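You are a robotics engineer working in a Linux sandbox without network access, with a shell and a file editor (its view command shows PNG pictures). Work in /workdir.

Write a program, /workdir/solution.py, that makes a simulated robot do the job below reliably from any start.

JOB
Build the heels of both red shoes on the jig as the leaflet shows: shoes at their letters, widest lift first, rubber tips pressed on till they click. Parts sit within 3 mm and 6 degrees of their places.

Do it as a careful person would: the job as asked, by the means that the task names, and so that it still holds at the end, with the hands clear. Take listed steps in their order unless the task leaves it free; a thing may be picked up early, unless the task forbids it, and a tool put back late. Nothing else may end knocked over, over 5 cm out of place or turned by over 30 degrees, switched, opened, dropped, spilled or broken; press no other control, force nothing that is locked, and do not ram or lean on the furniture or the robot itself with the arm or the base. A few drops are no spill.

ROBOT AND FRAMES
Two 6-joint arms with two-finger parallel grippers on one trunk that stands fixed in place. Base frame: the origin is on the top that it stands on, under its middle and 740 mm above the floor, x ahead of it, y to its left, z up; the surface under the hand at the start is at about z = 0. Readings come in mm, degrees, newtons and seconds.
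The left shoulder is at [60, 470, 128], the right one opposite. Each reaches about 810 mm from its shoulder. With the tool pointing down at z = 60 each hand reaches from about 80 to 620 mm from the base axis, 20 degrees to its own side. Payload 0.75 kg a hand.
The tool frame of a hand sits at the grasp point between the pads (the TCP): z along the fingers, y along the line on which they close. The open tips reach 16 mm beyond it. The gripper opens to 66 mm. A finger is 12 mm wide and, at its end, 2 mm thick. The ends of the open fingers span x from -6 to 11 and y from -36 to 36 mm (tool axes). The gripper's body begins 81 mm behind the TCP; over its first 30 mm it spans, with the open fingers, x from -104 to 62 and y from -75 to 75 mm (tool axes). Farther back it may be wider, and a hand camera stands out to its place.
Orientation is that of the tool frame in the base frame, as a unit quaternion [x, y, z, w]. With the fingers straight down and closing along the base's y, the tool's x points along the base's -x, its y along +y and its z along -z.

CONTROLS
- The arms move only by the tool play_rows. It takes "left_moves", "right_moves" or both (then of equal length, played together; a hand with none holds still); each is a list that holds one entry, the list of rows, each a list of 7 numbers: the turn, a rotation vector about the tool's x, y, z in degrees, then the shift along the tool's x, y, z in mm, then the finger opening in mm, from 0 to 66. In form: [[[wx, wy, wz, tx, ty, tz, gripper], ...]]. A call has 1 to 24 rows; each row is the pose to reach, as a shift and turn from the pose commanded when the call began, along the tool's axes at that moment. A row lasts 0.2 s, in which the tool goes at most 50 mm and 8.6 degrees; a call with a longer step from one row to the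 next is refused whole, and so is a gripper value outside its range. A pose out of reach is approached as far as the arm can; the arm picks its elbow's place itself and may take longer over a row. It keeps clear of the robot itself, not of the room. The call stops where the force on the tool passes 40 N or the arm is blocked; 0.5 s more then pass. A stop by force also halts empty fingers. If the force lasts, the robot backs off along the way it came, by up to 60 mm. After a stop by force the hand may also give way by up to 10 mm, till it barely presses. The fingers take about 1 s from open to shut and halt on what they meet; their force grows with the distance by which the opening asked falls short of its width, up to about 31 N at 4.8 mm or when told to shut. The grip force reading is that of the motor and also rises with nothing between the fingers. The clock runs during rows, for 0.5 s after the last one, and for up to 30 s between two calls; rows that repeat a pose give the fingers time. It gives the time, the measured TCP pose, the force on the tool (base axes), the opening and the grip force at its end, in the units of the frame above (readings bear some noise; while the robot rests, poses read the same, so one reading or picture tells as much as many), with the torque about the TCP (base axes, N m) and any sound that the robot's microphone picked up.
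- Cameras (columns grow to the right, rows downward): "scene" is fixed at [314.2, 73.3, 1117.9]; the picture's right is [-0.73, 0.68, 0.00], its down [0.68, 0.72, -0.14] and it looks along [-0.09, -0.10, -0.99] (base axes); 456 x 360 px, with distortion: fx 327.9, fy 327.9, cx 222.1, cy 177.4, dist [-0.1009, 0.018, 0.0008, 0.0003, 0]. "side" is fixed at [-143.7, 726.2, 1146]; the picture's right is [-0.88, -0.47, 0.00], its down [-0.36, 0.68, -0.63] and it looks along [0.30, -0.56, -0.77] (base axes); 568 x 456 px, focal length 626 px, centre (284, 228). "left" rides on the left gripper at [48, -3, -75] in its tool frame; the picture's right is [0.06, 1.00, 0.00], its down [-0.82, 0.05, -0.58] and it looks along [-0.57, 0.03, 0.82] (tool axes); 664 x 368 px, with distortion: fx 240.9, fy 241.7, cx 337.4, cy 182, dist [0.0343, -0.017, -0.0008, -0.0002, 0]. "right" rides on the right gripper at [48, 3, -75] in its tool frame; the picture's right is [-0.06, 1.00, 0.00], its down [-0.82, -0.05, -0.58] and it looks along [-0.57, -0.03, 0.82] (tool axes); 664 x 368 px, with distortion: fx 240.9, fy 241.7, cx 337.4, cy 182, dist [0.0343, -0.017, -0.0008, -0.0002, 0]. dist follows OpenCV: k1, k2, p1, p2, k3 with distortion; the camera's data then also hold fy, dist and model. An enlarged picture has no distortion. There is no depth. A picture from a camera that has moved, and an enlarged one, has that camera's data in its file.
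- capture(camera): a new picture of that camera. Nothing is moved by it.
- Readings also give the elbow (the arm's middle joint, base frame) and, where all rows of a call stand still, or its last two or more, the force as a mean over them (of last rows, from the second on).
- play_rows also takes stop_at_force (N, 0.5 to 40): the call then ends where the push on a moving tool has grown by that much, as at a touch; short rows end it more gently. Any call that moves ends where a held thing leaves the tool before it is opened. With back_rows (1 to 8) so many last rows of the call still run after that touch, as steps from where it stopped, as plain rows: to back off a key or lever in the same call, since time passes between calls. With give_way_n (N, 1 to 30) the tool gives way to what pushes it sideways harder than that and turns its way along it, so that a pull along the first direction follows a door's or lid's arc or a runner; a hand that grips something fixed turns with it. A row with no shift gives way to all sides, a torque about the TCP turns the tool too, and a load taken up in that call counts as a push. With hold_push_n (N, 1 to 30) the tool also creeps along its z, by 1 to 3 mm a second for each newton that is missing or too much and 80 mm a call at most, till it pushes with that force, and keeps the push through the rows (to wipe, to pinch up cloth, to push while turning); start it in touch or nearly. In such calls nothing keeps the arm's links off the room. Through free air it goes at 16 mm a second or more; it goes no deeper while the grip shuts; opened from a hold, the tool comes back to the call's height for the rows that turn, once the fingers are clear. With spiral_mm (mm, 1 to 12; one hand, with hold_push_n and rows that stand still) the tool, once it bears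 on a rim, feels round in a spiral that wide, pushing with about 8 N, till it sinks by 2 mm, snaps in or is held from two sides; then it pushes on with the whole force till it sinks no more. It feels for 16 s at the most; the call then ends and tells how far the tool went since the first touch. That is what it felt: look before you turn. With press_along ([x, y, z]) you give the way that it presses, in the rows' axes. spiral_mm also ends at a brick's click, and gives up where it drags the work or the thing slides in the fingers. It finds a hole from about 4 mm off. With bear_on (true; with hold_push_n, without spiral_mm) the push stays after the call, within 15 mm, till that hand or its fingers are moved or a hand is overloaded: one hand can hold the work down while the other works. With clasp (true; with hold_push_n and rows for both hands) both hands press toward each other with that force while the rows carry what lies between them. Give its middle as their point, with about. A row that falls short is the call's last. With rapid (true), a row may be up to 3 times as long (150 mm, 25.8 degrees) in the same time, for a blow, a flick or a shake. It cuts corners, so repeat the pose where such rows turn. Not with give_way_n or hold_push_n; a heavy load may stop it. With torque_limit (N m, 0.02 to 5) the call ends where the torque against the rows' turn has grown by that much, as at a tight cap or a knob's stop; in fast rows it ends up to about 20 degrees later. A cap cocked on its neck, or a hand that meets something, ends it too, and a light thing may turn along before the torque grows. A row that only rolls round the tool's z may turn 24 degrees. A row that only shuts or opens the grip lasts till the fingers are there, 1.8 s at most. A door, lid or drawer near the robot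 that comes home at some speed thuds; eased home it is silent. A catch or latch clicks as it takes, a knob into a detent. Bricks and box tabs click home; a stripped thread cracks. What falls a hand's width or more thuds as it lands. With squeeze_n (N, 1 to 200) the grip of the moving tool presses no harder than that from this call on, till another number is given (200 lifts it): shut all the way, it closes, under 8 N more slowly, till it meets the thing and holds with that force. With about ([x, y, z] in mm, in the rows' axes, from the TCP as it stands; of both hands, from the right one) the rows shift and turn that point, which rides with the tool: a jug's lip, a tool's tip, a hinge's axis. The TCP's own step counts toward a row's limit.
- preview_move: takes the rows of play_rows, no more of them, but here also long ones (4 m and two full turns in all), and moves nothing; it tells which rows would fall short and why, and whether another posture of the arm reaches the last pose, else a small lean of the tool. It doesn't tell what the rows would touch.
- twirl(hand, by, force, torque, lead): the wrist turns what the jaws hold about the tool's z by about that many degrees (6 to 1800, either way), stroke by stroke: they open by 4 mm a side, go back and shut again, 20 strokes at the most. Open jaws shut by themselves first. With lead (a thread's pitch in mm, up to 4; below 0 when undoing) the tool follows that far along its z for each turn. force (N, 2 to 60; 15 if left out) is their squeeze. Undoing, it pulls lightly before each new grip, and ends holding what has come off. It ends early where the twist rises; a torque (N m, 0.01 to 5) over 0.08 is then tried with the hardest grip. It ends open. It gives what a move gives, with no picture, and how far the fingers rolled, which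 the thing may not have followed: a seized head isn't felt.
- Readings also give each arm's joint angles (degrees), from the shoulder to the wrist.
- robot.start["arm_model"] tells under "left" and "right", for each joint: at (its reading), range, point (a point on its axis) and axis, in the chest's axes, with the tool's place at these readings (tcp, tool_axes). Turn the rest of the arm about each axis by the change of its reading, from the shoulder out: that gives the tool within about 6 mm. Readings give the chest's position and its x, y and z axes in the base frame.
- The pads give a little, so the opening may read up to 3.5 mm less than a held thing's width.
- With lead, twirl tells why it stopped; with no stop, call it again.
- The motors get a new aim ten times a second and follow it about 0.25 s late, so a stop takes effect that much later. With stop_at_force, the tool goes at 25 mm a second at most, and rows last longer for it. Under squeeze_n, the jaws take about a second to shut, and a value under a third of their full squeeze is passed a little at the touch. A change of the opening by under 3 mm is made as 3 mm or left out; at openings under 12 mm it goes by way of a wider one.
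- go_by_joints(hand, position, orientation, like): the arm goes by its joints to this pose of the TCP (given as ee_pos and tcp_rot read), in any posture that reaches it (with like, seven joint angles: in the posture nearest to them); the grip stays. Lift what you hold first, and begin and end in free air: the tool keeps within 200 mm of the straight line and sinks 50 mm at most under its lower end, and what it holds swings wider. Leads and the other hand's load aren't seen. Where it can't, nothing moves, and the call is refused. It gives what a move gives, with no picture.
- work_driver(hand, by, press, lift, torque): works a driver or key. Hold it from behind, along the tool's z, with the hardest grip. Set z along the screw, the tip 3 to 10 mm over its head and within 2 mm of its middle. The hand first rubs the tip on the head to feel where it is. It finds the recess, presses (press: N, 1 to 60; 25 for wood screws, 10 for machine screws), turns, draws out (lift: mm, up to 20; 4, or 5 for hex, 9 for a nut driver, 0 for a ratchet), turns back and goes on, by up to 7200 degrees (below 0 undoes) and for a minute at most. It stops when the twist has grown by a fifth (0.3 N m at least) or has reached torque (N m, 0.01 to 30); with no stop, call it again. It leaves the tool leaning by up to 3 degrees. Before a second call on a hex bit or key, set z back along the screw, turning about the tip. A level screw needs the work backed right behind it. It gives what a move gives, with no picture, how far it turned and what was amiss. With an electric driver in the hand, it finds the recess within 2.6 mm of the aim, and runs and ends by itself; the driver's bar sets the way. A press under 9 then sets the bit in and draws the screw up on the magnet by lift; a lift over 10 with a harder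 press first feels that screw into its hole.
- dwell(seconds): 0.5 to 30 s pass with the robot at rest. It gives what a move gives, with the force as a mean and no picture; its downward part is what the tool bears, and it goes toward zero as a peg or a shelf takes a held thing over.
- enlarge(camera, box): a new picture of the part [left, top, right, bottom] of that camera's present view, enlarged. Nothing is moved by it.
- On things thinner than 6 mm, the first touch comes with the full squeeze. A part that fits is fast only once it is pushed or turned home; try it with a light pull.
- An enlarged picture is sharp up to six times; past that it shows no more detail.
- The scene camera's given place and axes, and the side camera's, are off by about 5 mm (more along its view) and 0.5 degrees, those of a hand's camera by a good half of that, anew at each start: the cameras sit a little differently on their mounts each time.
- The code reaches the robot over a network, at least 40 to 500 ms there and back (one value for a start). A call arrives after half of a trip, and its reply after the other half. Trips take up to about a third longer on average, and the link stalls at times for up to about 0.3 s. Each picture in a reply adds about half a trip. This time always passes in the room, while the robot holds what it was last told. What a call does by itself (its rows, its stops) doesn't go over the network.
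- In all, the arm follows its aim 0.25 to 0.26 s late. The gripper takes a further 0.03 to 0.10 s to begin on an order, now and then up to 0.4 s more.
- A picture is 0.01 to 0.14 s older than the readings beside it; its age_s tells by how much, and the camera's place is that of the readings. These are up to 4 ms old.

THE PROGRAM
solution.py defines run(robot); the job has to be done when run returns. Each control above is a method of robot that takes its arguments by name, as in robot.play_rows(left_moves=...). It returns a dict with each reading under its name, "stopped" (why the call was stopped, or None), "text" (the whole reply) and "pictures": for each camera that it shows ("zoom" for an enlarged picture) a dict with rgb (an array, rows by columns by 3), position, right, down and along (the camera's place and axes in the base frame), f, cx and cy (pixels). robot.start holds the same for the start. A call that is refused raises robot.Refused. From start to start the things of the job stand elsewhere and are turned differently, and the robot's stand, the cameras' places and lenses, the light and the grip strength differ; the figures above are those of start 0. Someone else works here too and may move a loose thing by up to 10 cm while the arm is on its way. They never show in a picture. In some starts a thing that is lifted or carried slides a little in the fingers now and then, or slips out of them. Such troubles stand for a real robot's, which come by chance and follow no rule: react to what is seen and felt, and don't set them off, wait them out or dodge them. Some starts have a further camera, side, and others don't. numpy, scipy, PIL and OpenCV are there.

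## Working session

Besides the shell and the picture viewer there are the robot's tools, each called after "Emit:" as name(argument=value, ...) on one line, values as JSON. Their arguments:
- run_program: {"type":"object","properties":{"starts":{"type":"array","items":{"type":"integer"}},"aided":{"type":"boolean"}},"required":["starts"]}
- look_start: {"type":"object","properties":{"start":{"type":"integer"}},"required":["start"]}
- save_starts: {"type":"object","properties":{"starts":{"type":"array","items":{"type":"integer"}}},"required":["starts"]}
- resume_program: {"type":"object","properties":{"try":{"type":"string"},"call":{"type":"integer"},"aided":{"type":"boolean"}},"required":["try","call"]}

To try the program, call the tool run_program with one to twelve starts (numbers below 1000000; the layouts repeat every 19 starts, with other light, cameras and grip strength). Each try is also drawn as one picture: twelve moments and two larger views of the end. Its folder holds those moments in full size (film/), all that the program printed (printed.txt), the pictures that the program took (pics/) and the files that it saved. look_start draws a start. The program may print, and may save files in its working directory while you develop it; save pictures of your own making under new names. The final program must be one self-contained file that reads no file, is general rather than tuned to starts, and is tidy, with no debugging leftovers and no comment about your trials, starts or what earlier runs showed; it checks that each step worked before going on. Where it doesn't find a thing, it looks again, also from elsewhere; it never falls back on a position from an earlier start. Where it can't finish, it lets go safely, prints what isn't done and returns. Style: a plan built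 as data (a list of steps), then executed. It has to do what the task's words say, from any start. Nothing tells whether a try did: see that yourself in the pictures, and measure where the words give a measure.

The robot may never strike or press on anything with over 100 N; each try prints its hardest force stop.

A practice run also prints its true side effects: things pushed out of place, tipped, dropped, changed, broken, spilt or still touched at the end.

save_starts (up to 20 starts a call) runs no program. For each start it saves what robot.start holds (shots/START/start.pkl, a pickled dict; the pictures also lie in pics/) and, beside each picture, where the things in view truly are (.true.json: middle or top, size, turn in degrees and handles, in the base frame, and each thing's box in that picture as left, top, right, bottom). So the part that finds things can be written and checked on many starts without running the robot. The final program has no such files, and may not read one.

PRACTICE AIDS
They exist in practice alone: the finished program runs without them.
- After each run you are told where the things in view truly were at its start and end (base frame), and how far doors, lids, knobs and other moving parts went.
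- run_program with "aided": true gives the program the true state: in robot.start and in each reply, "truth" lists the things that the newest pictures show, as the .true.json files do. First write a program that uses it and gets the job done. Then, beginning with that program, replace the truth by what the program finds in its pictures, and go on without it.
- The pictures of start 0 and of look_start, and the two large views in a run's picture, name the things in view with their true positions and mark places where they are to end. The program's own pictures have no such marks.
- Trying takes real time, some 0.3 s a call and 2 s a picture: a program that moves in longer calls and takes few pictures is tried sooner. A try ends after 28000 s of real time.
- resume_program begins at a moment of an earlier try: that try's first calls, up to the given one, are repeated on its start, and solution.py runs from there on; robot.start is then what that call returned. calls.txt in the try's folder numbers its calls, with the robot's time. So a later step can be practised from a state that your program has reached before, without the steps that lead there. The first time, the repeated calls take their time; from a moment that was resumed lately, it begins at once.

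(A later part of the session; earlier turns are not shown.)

Emit:
run_program(starts=[510,512,513,514,516,517,518,530,534,537,549,553])

```text
start 510: the program ran to its end; ended at 738 s after 350 calls; force stops 0; side effects: none; picture: runs/048_start510/film.png
truly, at the start (base frame, mm): heeling jig middle [330.0, 25.0, 59.0], turned -90.0 degrees; left red shoe middle [347.0, 225.0, 73.0], turned 3.0 degrees; brown heel lift middle [340.0, 324.0, 20.0], turned 3.0 degrees; cream heel lift middle [255.0, 319.0, 20.0], turned 3.0 degrees; orange heel lift middle [425.0, 329.0, 20.0], turned 3.0 degrees; grey heel lift middle [335.0, 406.0, 20.0], turned 3.0 degrees; right red shoe middle [340.0, -158.0, 73.0], turned 0.0 degrees; brown heel lift middle [423.0, -339.0, 20.0], turned 0.0 degrees; cream heel lift middle [338.0, -339.0, 20.0], turned 0.0 degrees; orange heel lift middle [253.0, -257.0, 20.0], turned 0.0 degrees; grey heel lift middle [339.0, -257.0, 20.0], turned 0.0 degrees; rubber heel tip middle [420.0, 411.0, 20.0], turned 3.0 degrees; rubber heel tip middle [254.0, -339.0, 20.0], turned 0.0 degrees; left heel parts board middle [342.0, 312.0, 51.0], turned -87.0 degrees; right heel parts board middle [340.0, -245.0, 51.0], turned -90.0 degrees; leaflet middle [605.0, -48.0, 133.0], turned -86.0 degrees
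truly, at the end (base frame, mm): heeling jig middle [330.0, 25.0, 59.0], turned -90.0 degrees; left red shoe middle [330.0, 78.0, 89.0], turned 0.0 degrees; brown heel lift middle [245.0, 77.0, 115.0], turned 0.0 degrees; cream heel lift middle [245.0, 77.0, 122.0], turned 0.0 degrees; orange heel lift middle [245.0, 77.0, 129.0], turned -1.0 degrees; grey heel lift middle [245.0, 77.0, 136.0], turned 0.0 degrees; right red shoe middle [330.0, -28.0, 89.0], turned 0.0 degrees; brown heel lift middle [245.0, -27.0, 115.0], turned 0.0 degrees; cream heel lift middle [245.0, -27.0, 122.0], turned 0.0 degrees; orange heel lift middle [245.0, -27.0, 129.0], turned 0.0 degrees; grey heel lift middle [245.0, -27.0, 136.0], turned 0.0 degrees; rubber heel tip middle [245.0, 77.0, 144.0], turned 0.0 degrees; rubber heel tip middle [245.0, -27.0, 144.0], turned 0.0 degrees; left heel parts board middle [342.0, 312.0, 51.0], turned -87.0 degrees; right heel parts board middle [340.0, -245.0, 51.0], turned -90.0 degrees; duster middle [264.0, 555.0, 19.0], its own corners [[333.0, 600.0, 1.0], [312.0, 526.0, 18.0], [174.0, 504.0, 1.0], [177.0, 586.0, 11.0]], 24% lying open
Both heels are built.

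start 512: the program ran to its end; ended at 735 s after 374 calls; force stops 0; side effects: none; picture: runs/048_start512/film.png
truly, at the start (base frame, mm): heeling jig middle [330.0, 75.0, 59.0], turned -90.0 degrees; left red shoe middle [326.0, 258.0, 73.0], turned -9.0 degrees; brown heel lift middle [340.0, 357.0, 20.0], turned -9.0 degrees; cream heel lift middle [256.0, 369.0, 20.0], turned -9.0 degrees; orange heel lift middle [424.0, 344.0, 20.0], turned -9.0 degrees; grey heel lift middle [353.0, 438.0, 20.0], turned -9.0 degrees; right red shoe middle [325.0, -110.0, 73.0], turned 7.0 degrees; brown heel lift middle [428.0, -281.0, 20.0], turned 7.0 degrees; cream heel lift middle [344.0, -291.0, 20.0], turned 7.0 degrees; orange heel lift middle [250.0, -219.0, 20.0], turned 7.0 degrees; grey heel lift middle [335.0, -209.0, 20.0], turned 7.0 degrees; rubber heel tip middle [437.0, 425.0, 20.0], turned -9.0 degrees; rubber heel tip middle [260.0, -300.0, 20.0], turned 7.0 degrees; right heel parts board middle [335.0, -197.0, 51.0], turned -83.0 degrees; leaflet middle [602.0, 53.0, 133.0], turned -91.0 degrees; left heel parts board middle [340.0, 344.0, 51.0], turned -99.0 degrees
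truly, at the end (base frame, mm): heeling jig middle [330.0, 75.0, 59.0], turned -90.0 degrees; left red shoe middle [330.0, 128.0, 89.0], turned 0.0 degrees; brown heel lift middle [245.0, 126.0, 115.0], turned 0.0 degrees; cream heel lift middle [245.0, 127.0, 122.0], turned -1.0 degrees; orange heel lift middle [245.0, 127.0, 129.0], turned 0.0 degrees; grey heel lift middle [245.0, 127.0, 136.0], turned 0.0 degrees; right red shoe middle [330.0, 22.0, 89.0], turned 0.0 degrees; brown heel lift middle [245.0, 23.0, 115.0], turned 0.0 degrees; cream heel lift middle [245.0, 23.0, 122.0], turned 0.0 degrees; orange heel lift middle [245.0, 23.0, 129.0], turned 0.0 degrees; grey heel lift middle [245.0, 23.0, 136.0], turned 0.0 degrees; rubber heel tip middle [245.0, 127.0, 144.0], turned 0.0 degrees; rubber heel tip middle [245.0, 23.0, 144.0], turned 1.0 degrees; left heel parts board middle [340.0, 344.0, 51.0], turned -99.0 degrees; right heel parts board middle [335.0, -197.0, 51.0], turned -84.0 degrees; duster middle [264.0, 605.0, 19.0], its own corners [[333.0, 650.0, 1.0], [312.0, 576.0, 18.0], [174.0, 554.0, 1.0], [177.0, 636.0, 11.0]], 24% lying open
Both heels are built.

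start 513: the program ran to its end; ended at 732 s after 343 calls; force stops 0; side effects: none; picture: runs/048_start513/film.png
truly, at the start (base frame, mm): heeling jig middle [330.0, -25.0, 59.0], turned -90.0 degrees; left red shoe middle [342.0, 175.0, 73.0], turned 1.0 degrees; brown heel lift middle [339.0, 275.0, 20.0], turned 1.0 degrees; cream heel lift middle [254.0, 274.0, 20.0], turned 1.0 degrees; orange heel lift middle [424.0, 275.0, 20.0], turned 1.0 degrees; grey heel lift middle [338.0, 357.0, 20.0], turned 1.0 degrees; right red shoe middle [346.0, -217.0, 73.0], turned 1.0 degrees; brown heel lift middle [432.0, -397.0, 20.0], turned 1.0 degrees; cream heel lift middle [347.0, -398.0, 20.0], turned 1.0 degrees; orange heel lift middle [261.0, -317.0, 20.0], turned 1.0 degrees; grey heel lift middle [346.0, -316.0, 20.0], turned 1.0 degrees; rubber heel tip middle [424.0, 357.0, 20.0], turned 1.0 degrees; rubber heel tip middle [262.0, -399.0, 20.0], turned 1.0 degrees; right heel parts board middle [347.0, -304.0, 51.0], turned -89.0 degrees; left heel parts board middle [341.0, 263.0, 51.0], turned -89.0 degrees; leaflet middle [611.0, 11.0, 133.0], turned -85.0 degrees
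truly, at the end (base frame, mm): heeling jig middle [330.0, -25.0, 59.0], turned -90.0 degrees; left red shoe middle [330.0, 28.0, 89.0], turned 0.0 degrees; brown heel lift middle [245.0, 27.0, 115.0], turned 0.0 degrees; cream heel lift middle [245.0, 26.0, 122.0], turned 0.0 degrees; orange heel lift middle [245.0, 27.0, 129.0], turned 0.0 degrees; grey heel lift middle [245.0, 27.0, 136.0], turned 0.0 degrees; right red shoe middle [330.0, -78.0, 89.0], turned 0.0 degrees; brown heel lift middle [245.0, -77.0, 115.0], turned -1.0 degrees; cream heel lift middle [245.0, -76.0, 122.0], turned 0.0 degrees; orange heel lift middle [245.0, -77.0, 129.0], turned 0.0 degrees; grey heel lift middle [245.0, -76.0, 136.0], turned 0.0 degrees; rubber heel tip middle [245.0, 27.0, 144.0], turned 0.0 degrees; rubber heel tip middle [245.0, -77.0, 144.0], turned 0.0 degrees; right heel parts board middle [348.0, -304.0, 51.0], turned -89.0 degrees; left heel parts board middle [341.0, 263.0, 51.0], turned -89.0 degrees; duster middle [264.0, 505.0, 19.0], its own corners [[333.0, 550.0, 1.0], [312.0, 476.0, 18.0], [174.0, 454.0, 1.0], [177.0, 536.0, 11.0]], 24% lying open
Both heels are built.

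start 514: the program ran to its end; ended at 664 s after 348 calls; force stops 0; side effects: none; picture: runs/048_start514/film.png
truly, at the start (base frame, mm): heeling jig middle [330.0, 75.0, 59.0], turned -90.0 degrees; left red shoe middle [343.0, 246.0, 73.0], turned -2.0 degrees; brown heel lift middle [345.0, 345.0, 20.0], turned -2.0 degrees; cream heel lift middle [260.0, 349.0, 20.0], turned -2.0 degrees; orange heel lift middle [430.0, 342.0, 20.0], turned -2.0 degrees; grey heel lift middle [349.0, 427.0, 20.0], turned -2.0 degrees; right red shoe middle [327.0, -114.0, 73.0], turned 7.0 degrees; brown heel lift middle [432.0, -283.0, 20.0], turned 7.0 degrees; cream heel lift middle [348.0, -294.0, 20.0], turned 7.0 degrees; orange heel lift middle [253.0, -223.0, 20.0], turned 7.0 degrees; grey heel lift middle [338.0, -212.0, 20.0], turned 7.0 degrees; rubber heel tip middle [434.0, 424.0, 20.0], turned -2.0 degrees; rubber heel tip middle [264.0, -304.0, 20.0], turned 7.0 degrees; right heel parts board middle [338.0, -200.0, 51.0], turned -83.0 degrees; left heel parts board middle [346.0, 333.0, 51.0], turned -92.0 degrees; leaflet middle [614.0, -8.0, 133.0], turned -94.0 degrees
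truly, at the end (base frame, mm): heeling jig middle [330.0, 75.0, 59.0], turned -90.0 degrees; left red shoe middle [330.0, 128.0, 89.0], turned 0.0 degrees; brown heel lift middle [245.0, 127.0, 115.0], turned 0.0 degrees; cream heel lift middle [245.0, 127.0, 122.0], turned 0.0 degrees; orange heel lift middle [245.0, 127.0, 129.0], turned 0.0 degrees; grey heel lift middle [245.0, 127.0, 136.0], turned 0.0 degrees; right red shoe middle [330.0, 22.0, 89.0], turned 0.0 degrees; brown heel lift middle [245.0, 23.0, 115.0], turned 0.0 degrees; cream heel lift middle [245.0, 23.0, 122.0], turned -1.0 degrees; orange heel lift middle [245.0, 23.0, 129.0], turned 0.0 degrees; grey heel lift middle [245.0, 23.0, 136.0], turned 0.0 degrees; rubber heel tip middle [245.0, 127.0, 144.0], turned 0.0 degrees; rubber heel tip middle [245.0, 23.0, 144.0], turned 0.0 degrees; left heel parts board middle [347.0, 333.0, 51.0], turned -92.0 degrees; right heel parts board middle [338.0, -201.0, 51.0], turned -83.0 degrees; duster middle [264.0, 605.0, 19.0], its own corners [[333.0, 650.0, 1.0], [312.0, 576.0, 18.0], [174.0, 554.0, 1.0], [177.0, 636.0, 11.0]], 24% lying open
Both heels are built.

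start 516: the program ran to its end; ended at 786 s after 388 calls; force stops 0; side effects: none; picture: runs/048_start516/film.png
truly, at the start (base frame, mm): heeling jig middle [330.0, 25.0, 59.0], turned -90.0 degrees; left red shoe middle [338.0, 207.0, 73.0], turned 1.0 degrees; brown heel lift middle [336.0, 307.0, 20.0], turned 1.0 degrees; cream heel lift middle [251.0, 306.0, 20.0], turned 1.0 degrees; orange heel lift middle [421.0, 308.0, 20.0], turned 1.0 degrees; grey heel lift middle [335.0, 389.0, 20.0], turned 1.0 degrees; right red shoe middle [340.0, -158.0, 73.0], turned 0.0 degrees; brown heel lift middle [423.0, -339.0, 20.0], turned 0.0 degrees; cream heel lift middle [339.0, -339.0, 20.0], turned 0.0 degrees; orange heel lift middle [254.0, -257.0, 20.0], turned 0.0 degrees; grey heel lift middle [339.0, -257.0, 20.0], turned 0.0 degrees; rubber heel tip middle [420.0, 390.0, 20.0], turned 1.0 degrees; rubber heel tip middle [254.0, -339.0, 20.0], turned 0.0 degrees; right heel parts board middle [340.0, -245.0, 51.0], turned -90.0 degrees; leaflet middle [632.0, -7.0, 133.0], turned -90.0 degrees; left heel parts board middle [338.0, 295.0, 51.0], turned -89.0 degrees
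truly, at the end (base frame, mm): heeling jig middle [330.0, 25.0, 59.0], turned -90.0 degrees; left red shoe middle [330.0, 78.0, 89.0], turned 0.0 degrees; brown heel lift middle [245.0, 77.0, 115.0], turned 0.0 degrees; cream heel lift middle [245.0, 77.0, 122.0], turned 0.0 degrees; orange heel lift middle [245.0, 77.0, 129.0], turned 0.0 degrees; grey heel lift middle [245.0, 77.0, 136.0], turned 0.0 degrees; right red shoe middle [330.0, -28.0, 89.0], turned 0.0 degrees; brown heel lift middle [245.0, -27.0, 115.0], turned 0.0 degrees; cream heel lift middle [245.0, -27.0, 122.0], turned 0.0 degrees; orange heel lift middle [245.0, -27.0, 129.0], turned -1.0 degrees; grey heel lift middle [245.0, -27.0, 136.0], turned 0.0 degrees; rubber heel tip middle [245.0, 77.0, 144.0], turned 0.0 degrees; rubber heel tip middle [245.0, -27.0, 144.0], turned 1.0 degrees; left heel parts board middle [338.0, 295.0, 51.0], turned -89.0 degrees; right heel parts board middle [340.0, -244.0, 51.0], turned -90.0 degrees; duster middle [264.0, 555.0, 19.0], its own corners [[333.0, 600.0, 1.0], [312.0, 526.0, 18.0], [174.0, 504.0, 1.0], [177.0, 586.0, 11.0]], 24% lying open
Setback at 'put the rubber tip on the right shoe': the right rubber tip did not go on
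Both heels are built.

start 517: the program ran to its end; ended at 641 s after 347 calls; force stops 0; side effects: none; picture: runs/048_start517/film.png
truly, at the start (base frame, mm): heeling jig middle [330.0, -25.0, 59.0], turned -90.0 degrees; left red shoe middle [336.0, 157.0, 73.0], turned -2.0 degrees; brown heel lift middle [337.0, 256.0, 20.0], turned -2.0 degrees; cream heel lift middle [252.0, 259.0, 20.0], turned -2.0 degrees; orange heel lift middle [422.0, 254.0, 20.0], turned -2.0 degrees; grey heel lift middle [340.0, 338.0, 20.0], turned -2.0 degrees; right red shoe middle [333.0, -214.0, 73.0], turned 1.0 degrees; brown heel lift middle [420.0, -394.0, 20.0], turned 1.0 degrees; cream heel lift middle [335.0, -396.0, 20.0], turned 1.0 degrees; orange heel lift middle [248.0, -315.0, 20.0], turned 1.0 degrees; grey heel lift middle [334.0, -314.0, 20.0], turned 1.0 degrees; rubber heel tip middle [425.0, 336.0, 20.0], turned -2.0 degrees; rubber heel tip middle [250.0, -397.0, 20.0], turned 1.0 degrees; left heel parts board middle [339.0, 244.0, 51.0], turned -92.0 degrees; right heel parts board middle [335.0, -302.0, 51.0], turned -89.0 degrees; leaflet middle [593.0, -130.0, 133.0], turned -93.0 degrees
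truly, at the end (base frame, mm): heeling jig middle [330.0, -25.0, 59.0], turned -90.0 degrees; left red shoe middle [330.0, 28.0, 89.0], turned 0.0 degrees; brown heel lift middle [245.0, 27.0, 115.0], turned -1.0 degrees; cream heel lift middle [245.0, 28.0, 122.0], turned 0.0 degrees; orange heel lift middle [245.0, 28.0, 129.0], turned 0.0 degrees; grey heel lift middle [245.0, 27.0, 136.0], turned 0.0 degrees; right red shoe middle [330.0, -78.0, 89.0], turned 0.0 degrees; brown heel lift middle [245.0, -77.0, 115.0], turned 0.0 degrees; cream heel lift middle [245.0, -77.0, 122.0], turned 0.0 degrees; orange heel lift middle [245.0, -77.0, 129.0], turned 1.0 degrees; grey heel lift middle [245.0, -77.0, 136.0], turned 0.0 degrees; rubber heel tip middle [245.0, 27.0, 144.0], turned 0.0 degrees; rubber heel tip middle [245.0, -77.0, 144.0], turned 0.0 degrees; right heel parts board middle [335.0, -302.0, 51.0], turned -89.0 degrees; left heel parts board middle [339.0, 244.0, 51.0], turned -92.0 degrees; duster middle [264.0, 505.0, 19.0], its own corners [[333.0, 550.0, 1.0], [312.0, 476.0, 18.0], [174.0, 454.0, 1.0], [177.0, 536.0, 11.0]], 24% lying open
Both heels are built.

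start 518: the program ran to its end; ended at 663 s after 354 calls; force stops 0; side effects: none; picture: runs/048_start518/film.png
truly, at the start (base frame, mm): heeling jig middle [330.0, 75.0, 59.0], turned -90.0 degrees; left red shoe middle [338.0, 266.0, 73.0], turned -1.0 degrees; brown heel lift middle [339.0, 366.0, 20.0], turned -1.0 degrees; cream heel lift middle [254.0, 368.0, 20.0], turned -1.0 degrees; orange heel lift middle [424.0, 364.0, 20.0], turned -1.0 degrees; grey heel lift middle [341.0, 448.0, 20.0], turned -1.0 degrees; right red shoe middle [305.0, -87.0, 36.0], turned 10.0 degrees; brown heel lift middle [460.0, -279.0, 20.0], turned 3.0 degrees; cream heel lift middle [376.0, -284.0, 20.0], turned 3.0 degrees; orange heel lift middle [286.0, -207.0, 20.0], turned 3.0 degrees; grey heel lift middle [371.0, -202.0, 20.0], turned 3.0 degrees; rubber heel tip middle [426.0, 446.0, 20.0], turned -1.0 degrees; rubber heel tip middle [291.0, -288.0, 20.0], turned 3.0 degrees; right heel parts board middle [372.0, -190.0, 51.0], turned -87.0 degrees; left heel parts board middle [340.0, 354.0, 51.0], turned -91.0 degrees; leaflet middle [639.0, -2.0, 133.0], turned -89.0 degrees
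truly, at the end (base frame, mm): heeling jig middle [330.0, 75.0, 59.0], turned -90.0 degrees; left red shoe middle [330.0, 128.0, 89.0], turned 0.0 degrees; brown heel lift middle [245.0, 126.0, 115.0], turned 0.0 degrees; cream heel lift middle [245.0, 127.0, 122.0], turned 0.0 degrees; orange heel lift middle [245.0, 126.0, 129.0], turned 0.0 degrees; grey heel lift middle [245.0, 127.0, 136.0], turned 0.0 degrees; right red shoe middle [330.0, 22.0, 89.0], turned 0.0 degrees; brown heel lift middle [245.0, 23.0, 115.0], turned 0.0 degrees; cream heel lift middle [245.0, 22.0, 122.0], turned 0.0 degrees; orange heel lift middle [245.0, 23.0, 129.0], turned 0.0 degrees; grey heel lift middle [245.0, 22.0, 136.0], turned 1.0 degrees; rubber heel tip middle [245.0, 127.0, 144.0], turned 0.0 degrees; rubber heel tip middle [245.0, 23.0, 144.0], turned 0.0 degrees; left heel parts board middle [341.0, 353.0, 51.0], turned -91.0 degrees; right heel parts board middle [372.0, -190.0, 51.0], turned -87.0 degrees; duster middle [264.0, 605.0, 19.0], its own corners [[333.0, 650.0, 1.0], [312.0, 576.0, 18.0], [174.0, 554.0, 1.0], [177.0, 636.0, 11.0]], 24% lying open
Both heels are built.

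start 530: the program ran to its end; ended at 823 s after 402 calls; force stops 0; side effects: none; picture: runs/048_start530/film.png
truly, at the start (base frame, mm): heeling jig middle [330.0, -25.0, 59.0], turned -90.0 degrees; left red shoe middle [346.0, 168.0, 73.0], turned 3.0 degrees; brown heel lift middle [339.0, 267.0, 20.0], turned 3.0 degrees; cream heel lift middle [254.0, 262.0, 20.0], turned 3.0 degrees; orange heel lift middle [424.0, 271.0, 20.0], turned 3.0 degrees; grey heel lift middle [335.0, 348.0, 20.0], turned 3.0 degrees; right red shoe middle [257.0, -166.0, 29.0], turned -158.0 degrees; brown heel lift middle [421.0, -403.0, 20.0], turned 1.0 degrees; cream heel lift middle [336.0, -404.0, 20.0], turned 1.0 degrees; orange heel lift middle [250.0, -323.0, 20.0], turned 1.0 degrees; grey heel lift middle [335.0, -322.0, 20.0], turned 1.0 degrees; rubber heel tip middle [420.0, 353.0, 20.0], turned 3.0 degrees; rubber heel tip middle [252.0, -405.0, 20.0], turned 1.0 degrees; right heel parts board middle [337.0, -310.0, 51.0], turned -89.0 degrees; duster middle [264.0, 505.0, 19.0], its own corners [[333.0, 550.0, 1.0], [312.0, 476.0, 18.0], [174.0, 454.0, 1.0], [177.0, 536.0, 11.0]], 24% lying open; lasting pin middle [492.0, 670.0, 26.0], turned -90.0 degrees
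truly, at the end (base frame, mm): heeling jig middle [330.0, -25.0, 59.0], turned -90.0 degrees; left red shoe middle [330.0, 28.0, 89.0], turned 0.0 degrees; brown heel lift middle [245.0, 27.0, 115.0], turned 0.0 degrees; cream heel lift middle [245.0, 27.0, 122.0], turned 0.0 degrees; orange heel lift middle [245.0, 27.0, 129.0], turned 0.0 degrees; grey heel lift middle [245.0, 27.0, 136.0], turned 0.0 degrees; right red shoe middle [330.0, -78.0, 89.0], turned 0.0 degrees; brown heel lift middle [245.0, -77.0, 115.0], turned 0.0 degrees; cream heel lift middle [245.0, -77.0, 122.0], turned 0.0 degrees; orange heel lift middle [245.0, -77.0, 129.0], turned 1.0 degrees; grey heel lift middle [245.0, -77.0, 136.0], turned 0.0 degrees; rubber heel tip middle [245.0, 27.0, 144.0], turned 0.0 degrees; rubber heel tip middle [245.0, -77.0, 144.0], turned 0.0 degrees; right heel parts board middle [336.0, -310.0, 51.0], turned -89.0 degrees; left heel parts board middle [342.0, 255.0, 51.0], turned -87.0 degrees; duster middle [264.0, 505.0, 19.0], its own corners [[333.0, 550.0, 1.0], [312.0, 476.0, 18.0], [174.0, 454.0, 1.0], [177.0, 536.0, 11.0]], 24% lying open
Setback at 'set the right shoe on the jig': the right shoe has yet to be taken by its waist
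Both heels are built.

start 534: the program ran to its end; ended at 835 s after 409 calls; force stops 0; side effects: none; picture: runs/048_start534/film.png
truly, at the start (base frame, mm): heeling jig middle [330.0, 75.0, 59.0], turned -90.0 degrees; left red shoe middle [314.0, 243.0, 67.0], turned -1.0 degrees; brown heel lift middle [338.0, 357.0, 20.0], turned 0.0 degrees; cream heel lift middle [253.0, 357.0, 20.0], turned 0.0 degrees; orange heel lift middle [423.0, 357.0, 20.0], turned 0.0 degrees; grey heel lift middle [338.0, 439.0, 20.0], turned 0.0 degrees; right red shoe middle [303.0, -77.0, 33.0], turned -147.0 degrees; brown heel lift middle [449.0, -287.0, 20.0], turned -2.0 degrees; cream heel lift middle [364.0, -285.0, 20.0], turned -2.0 degrees; orange heel lift middle [281.0, -200.0, 20.0], turned -2.0 degrees; grey heel lift middle [366.0, -203.0, 20.0], turned -2.0 degrees; rubber heel tip middle [423.0, 439.0, 20.0], turned 0.0 degrees; rubber heel tip middle [279.0, -282.0, 20.0], turned -2.0 degrees; right heel parts board middle [368.0, -191.0, 51.0], turned -92.0 degrees; left heel parts board middle [340.0, 345.0, 51.0], turned -90.0 degrees; leaflet middle [636.0, 131.0, 133.0], turned -93.0 degrees
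truly, at the end (base frame, mm): heeling jig middle [330.0, 75.0, 59.0], turned -90.0 degrees; left red shoe middle [330.0, 128.0, 89.0], turned 0.0 degrees; brown heel lift middle [245.0, 127.0, 115.0], turned 0.0 degrees; cream heel lift middle [245.0, 127.0, 122.0], turned 2.0 degrees; orange heel lift middle [245.0, 127.0, 129.0], turned 2.0 degrees; grey heel lift middle [245.0, 127.0, 136.0], turned 0.0 degrees; right red shoe middle [330.0, 22.0, 89.0], turned 0.0 degrees; brown heel lift middle [245.0, 23.0, 115.0], turned 0.0 degrees; cream heel lift middle [245.0, 23.0, 122.0], turned 0.0 degrees; orange heel lift middle [245.0, 23.0, 129.0], turned 0.0 degrees; grey heel lift middle [245.0, 23.0, 136.0], turned 0.0 degrees; rubber heel tip middle [245.0, 127.0, 144.0], turned 0.0 degrees; rubber heel tip middle [245.0, 23.0, 144.0], turned 0.0 degrees; left heel parts board middle [340.0, 345.0, 51.0], turned -90.0 degrees; right heel parts board middle [369.0, -191.0, 51.0], turned -92.0 degrees; duster middle [264.0, 605.0, 19.0], its own corners [[333.0, 650.0, 1.0], [312.0, 576.0, 18.0], [174.0, 554.0, 1.0], [177.0, 636.0, 11.0]], 24% lying open
Setback at 'set the right shoe on the jig': the right shoe has yet to be taken by its waist
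Setback at 'set the right shoe on the jig': the right shoe does not sit on the jig
Both heels are built.

start 537: the program ran to its end; ended at 648 s after 350 calls; force stops 0; side effects: none; picture: runs/048_start537/film.png
truly, at the start (base frame, mm): heeling jig middle [330.0, 75.0, 59.0], turned -90.0 degrees; left red shoe middle [338.0, 266.0, 73.0], turned -1.0 degrees; brown heel lift middle [339.0, 366.0, 20.0], turned -1.0 degrees; cream heel lift middle [254.0, 368.0, 20.0], turned -1.0 degrees; orange heel lift middle [424.0, 364.0, 20.0], turned -1.0 degrees; grey heel lift middle [341.0, 448.0, 20.0], turned -1.0 degrees; right red shoe middle [305.0, -87.0, 36.0], turned 10.0 degrees; brown heel lift middle [460.0, -279.0, 20.0], turned 3.0 degrees; cream heel lift middle [376.0, -284.0, 20.0], turned 3.0 degrees; orange heel lift middle [286.0, -207.0, 20.0], turned 3.0 degrees; grey heel lift middle [371.0, -202.0, 20.0], turned 3.0 degrees; rubber heel tip middle [426.0, 446.0, 20.0], turned -1.0 degrees; rubber heel tip middle [291.0, -288.0, 20.0], turned 3.0 degrees; right heel parts board middle [372.0, -190.0, 51.0], turned -87.0 degrees; left heel parts board middle [340.0, 354.0, 51.0], turned -91.0 degrees; leaflet middle [639.0, -2.0, 133.0], turned -89.0 degrees
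truly, at the end (base frame, mm): heeling jig middle [330.0, 75.0, 59.0], turned -90.0 degrees; left red shoe middle [330.0, 128.0, 89.0], turned 0.0 degrees; brown heel lift middle [245.0, 127.0, 115.0], turned 0.0 degrees; cream heel lift middle [245.0, 127.0, 122.0], turned 1.0 degrees; orange heel lift middle [245.0, 128.0, 129.0], turned 0.0 degrees; grey heel lift middle [245.0, 127.0, 136.0], turned 0.0 degrees; right red shoe middle [330.0, 22.0, 89.0], turned 0.0 degrees; brown heel lift middle [245.0, 23.0, 115.0], turned 0.0 degrees; cream heel lift middle [245.0, 22.0, 122.0], turned 0.0 degrees; orange heel lift middle [245.0, 22.0, 129.0], turned 0.0 degrees; grey heel lift middle [245.0, 23.0, 136.0], turned 0.0 degrees; rubber heel tip middle [245.0, 127.0, 144.0], turned -1.0 degrees; rubber heel tip middle [245.0, 23.0, 144.0], turned 0.0 degrees; left heel parts board middle [341.0, 354.0, 51.0], turned -91.0 degrees; right heel parts board middle [372.0, -190.0, 51.0], turned -87.0 degrees; duster middle [264.0, 605.0, 19.0], its own corners [[333.0, 650.0, 1.0], [312.0, 576.0, 18.0], [174.0, 554.0, 1.0], [177.0, 636.0, 11.0]], 24% lying open
Both heels are built.

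start 549: the program ran to its end; ended at 781 s after 385 calls; force stops 0; side effects: none; picture: runs/048_start549/film.png
truly, at the start (base frame, mm): heeling jig middle [330.0, -25.0, 59.0], turned -90.0 degrees; left red shoe middle [346.0, 168.0, 73.0], turned 3.0 degrees; brown heel lift middle [339.0, 267.0, 20.0], turned 3.0 degrees; cream heel lift middle [254.0, 262.0, 20.0], turned 3.0 degrees; orange heel lift middle [424.0, 271.0, 20.0], turned 3.0 degrees; grey heel lift middle [335.0, 349.0, 20.0], turned 3.0 degrees; right red shoe middle [257.0, -166.0, 29.0], turned -158.0 degrees; brown heel lift middle [421.0, -402.0, 20.0], turned 1.0 degrees; cream heel lift middle [337.0, -404.0, 20.0], turned 1.0 degrees; orange heel lift middle [250.0, -323.0, 20.0], turned 1.0 degrees; grey heel lift middle [335.0, -322.0, 20.0], turned 1.0 degrees; rubber heel tip middle [420.0, 353.0, 20.0], turned 3.0 degrees; rubber heel tip middle [252.0, -405.0, 20.0], turned 1.0 degrees; right heel parts board middle [337.0, -310.0, 51.0], turned -89.0 degrees; left heel parts board middle [341.0, 255.0, 51.0], turned -87.0 degrees; leaflet middle [611.0, -121.0, 133.0], turned -96.0 degrees
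truly, at the end (base frame, mm): heeling jig middle [330.0, -25.0, 59.0], turned -90.0 degrees; left red shoe middle [330.0, 28.0, 89.0], turned 0.0 degrees; brown heel lift middle [245.0, 27.0, 115.0], turned 1.0 degrees; cream heel lift middle [245.0, 27.0, 122.0], turned 1.0 degrees; orange heel lift middle [244.0, 27.0, 129.0], turned 0.0 degrees; grey heel lift middle [244.0, 27.0, 136.0], turned 0.0 degrees; right red shoe middle [330.0, -77.0, 89.0], turned 0.0 degrees; brown heel lift middle [245.0, -76.0, 115.0], turned 0.0 degrees; cream heel lift middle [245.0, -77.0, 122.0], turned 0.0 degrees; orange heel lift middle [245.0, -76.0, 129.0], turned 0.0 degrees; grey heel lift middle [245.0, -77.0, 136.0], turned 0.0 degrees; rubber heel tip middle [245.0, 27.0, 144.0], turned 0.0 degrees; rubber heel tip middle [245.0, -77.0, 144.0], turned 0.0 degrees; right heel parts board middle [337.0, -310.0, 51.0], turned -89.0 degrees; left heel parts board middle [341.0, 255.0, 51.0], turned -87.0 degrees; duster middle [264.0, 505.0, 19.0], its own corners [[333.0, 550.0, 1.0], [312.0, 476.0, 18.0], [174.0, 454.0, 1.0], [177.0, 536.0, 11.0]], 24% lying open
Setback at 'set the right shoe on the jig': the right shoe has yet to be taken by its waist
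Both heels are built.

start 553: the program ran to its end; ended at 898 s after 399 calls; force stops 0; side effects: none; picture: runs/048_start553/film.png
truly, at the start (base frame, mm): heeling jig middle [330.0, 75.0, 59.0], turned -90.0 degrees; left red shoe middle [314.0, 243.0, 67.0], turned -1.0 degrees; brown heel lift middle [338.0, 357.0, 20.0], turned 0.0 degrees; cream heel lift middle [253.0, 357.0, 20.0], turned 0.0 degrees; orange heel lift middle [423.0, 357.0, 20.0], turned 0.0 degrees; grey heel lift middle [339.0, 439.0, 20.0], turned 0.0 degrees; right red shoe middle [303.0, -77.0, 33.0], turned -147.0 degrees; brown heel lift middle [448.0, -288.0, 20.0], turned -2.0 degrees; cream heel lift middle [364.0, -285.0, 20.0], turned -2.0 degrees; orange heel lift middle [281.0, -200.0, 20.0], turned -2.0 degrees; grey heel lift middle [366.0, -203.0, 20.0], turned -2.0 degrees; rubber heel tip middle [424.0, 439.0, 20.0], turned 0.0 degrees; rubber heel tip middle [279.0, -282.0, 20.0], turned -2.0 degrees; right heel parts board middle [368.0, -191.0, 51.0], turned -92.0 degrees; left heel parts board middle [340.0, 345.0, 51.0], turned -90.0 degrees; leaflet middle [636.0, 131.0, 133.0], turned -93.0 degrees
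truly, at the end (base frame, mm): heeling jig middle [330.0, 75.0, 59.0], turned -90.0 degrees; left red shoe middle [330.0, 128.0, 89.0], turned 0.0 degrees; brown heel lift middle [245.0, 127.0, 115.0], turned 0.0 degrees; cream heel lift middle [245.0, 127.0, 122.0], turned 0.0 degrees; orange heel lift middle [245.0, 128.0, 129.0], turned 0.0 degrees; grey heel lift middle [245.0, 127.0, 136.0], turned 0.0 degrees; right red shoe middle [330.0, 22.0, 89.0], turned 0.0 degrees; brown heel lift middle [245.0, 23.0, 115.0], turned 0.0 degrees; cream heel lift middle [245.0, 23.0, 122.0], turned 0.0 degrees; orange heel lift middle [245.0, 23.0, 129.0], turned 0.0 degrees; grey heel lift middle [245.0, 23.0, 136.0], turned 0.0 degrees; rubber heel tip middle [245.0, 127.0, 144.0], turned 0.0 degrees; rubber heel tip middle [245.0, 23.0, 144.0], turned 0.0 degrees; left heel parts board middle [340.0, 345.0, 51.0], turned -90.0 degrees; right heel parts board middle [368.0, -191.0, 51.0], turned -92.0 degrees; duster middle [264.0, 605.0, 19.0], its own corners [[333.0, 650.0, 1.0], [312.0, 576.0, 18.0], [174.0, 554.0, 1.0], [177.0, 636.0, 11.0]], 24% lying open
Setback at 'set the right shoe on the jig': the right shoe has yet to be taken by its waist
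Both heels are built.
```

```bash
cd /workdir && cmp solution.py runs/048_start553/solution.py && cmp solution.py runs/047_start500/solution.py && echo "same as run"; grep -nEi "open\(|pickle|imwrite|np\.load|truth|debug|todo|start [0-9]|run [0-9]|earlier run|layout|sleep" solution.py; echo "-- prints:"; grep -n "print(" solution.py; echo "-- imports:"; grep -nE "^(import|from) " solution.py; awk 'length>120' solution.py | wc -l; python -m pyflakes solution.py 2>&1 | head; cat runs/047_*/printed.txt runs/048_*/printed.txt | sort | uniq -c; ls runs/047_start505/pics | sed -n 14,28p | tr '\n' ' '
```

```text
same as run
-- prints:
1744:            print(f"Setback at '{step.text}': {setback}")
1753:            print("Stopped:", trouble)
1754:            print("Not done:", "; ".join(later.text for later in PLAN[number:] if later.check))
1758:    print("Both heels are built.")
-- imports:
9:from collections import namedtuple
10:from functools import cached_property
11:from itertools import cycle
13:import cv2
14:import numpy as np
15:from numpy.linalg import inv, norm
16:from scipy.optimize import lsq_linear
17:from scipy.spatial import ConvexHull
18:from scipy.spatial.transform import Rotation
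0
python3.13: No module named pyflakes
     24 Both heels are built.
      3 Setback at 'put the rubber tip on the right shoe': the right rubber tip did not go on
      2 Setback at 'set the right shoe on the jig': the right shoe does not sit on the jig
      6 Setback at 'set the right shoe on the jig': the right shoe has yet to be taken by its waist
      1 Setback at 'set the right shoe on the jig': the right shoe is not in the fingers
011_right.png 013_left.json 013_left.png 015_left.json 015_left.png 018_left.json 018_left.png 020_left.json 020_left.png 023_left.json 023_left.png 025_left.json 025_left.png 028_left.json 028_left.png 
```

View /workdir/runs/048_start553/film.png

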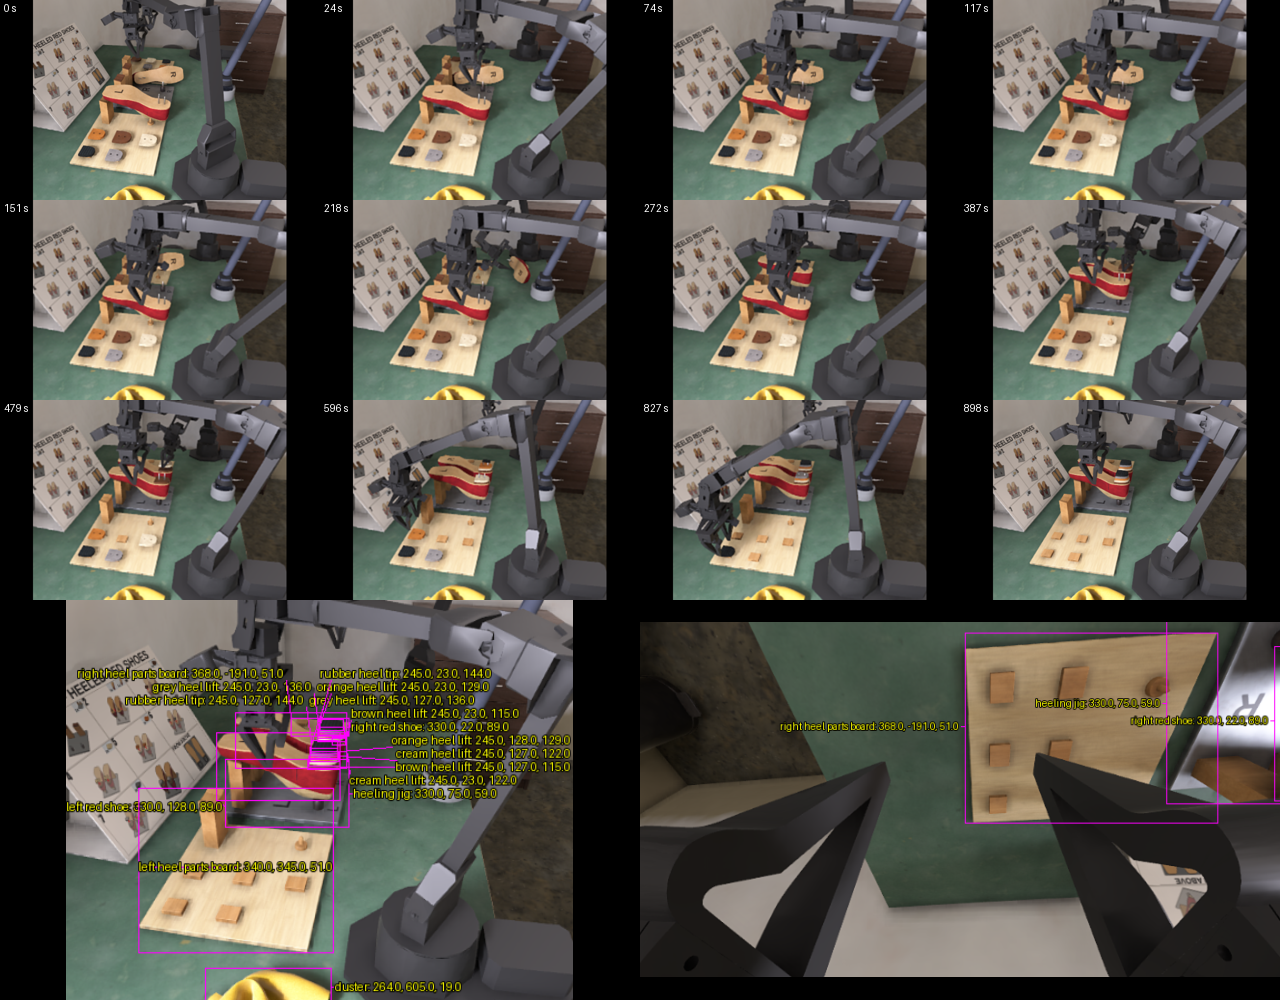

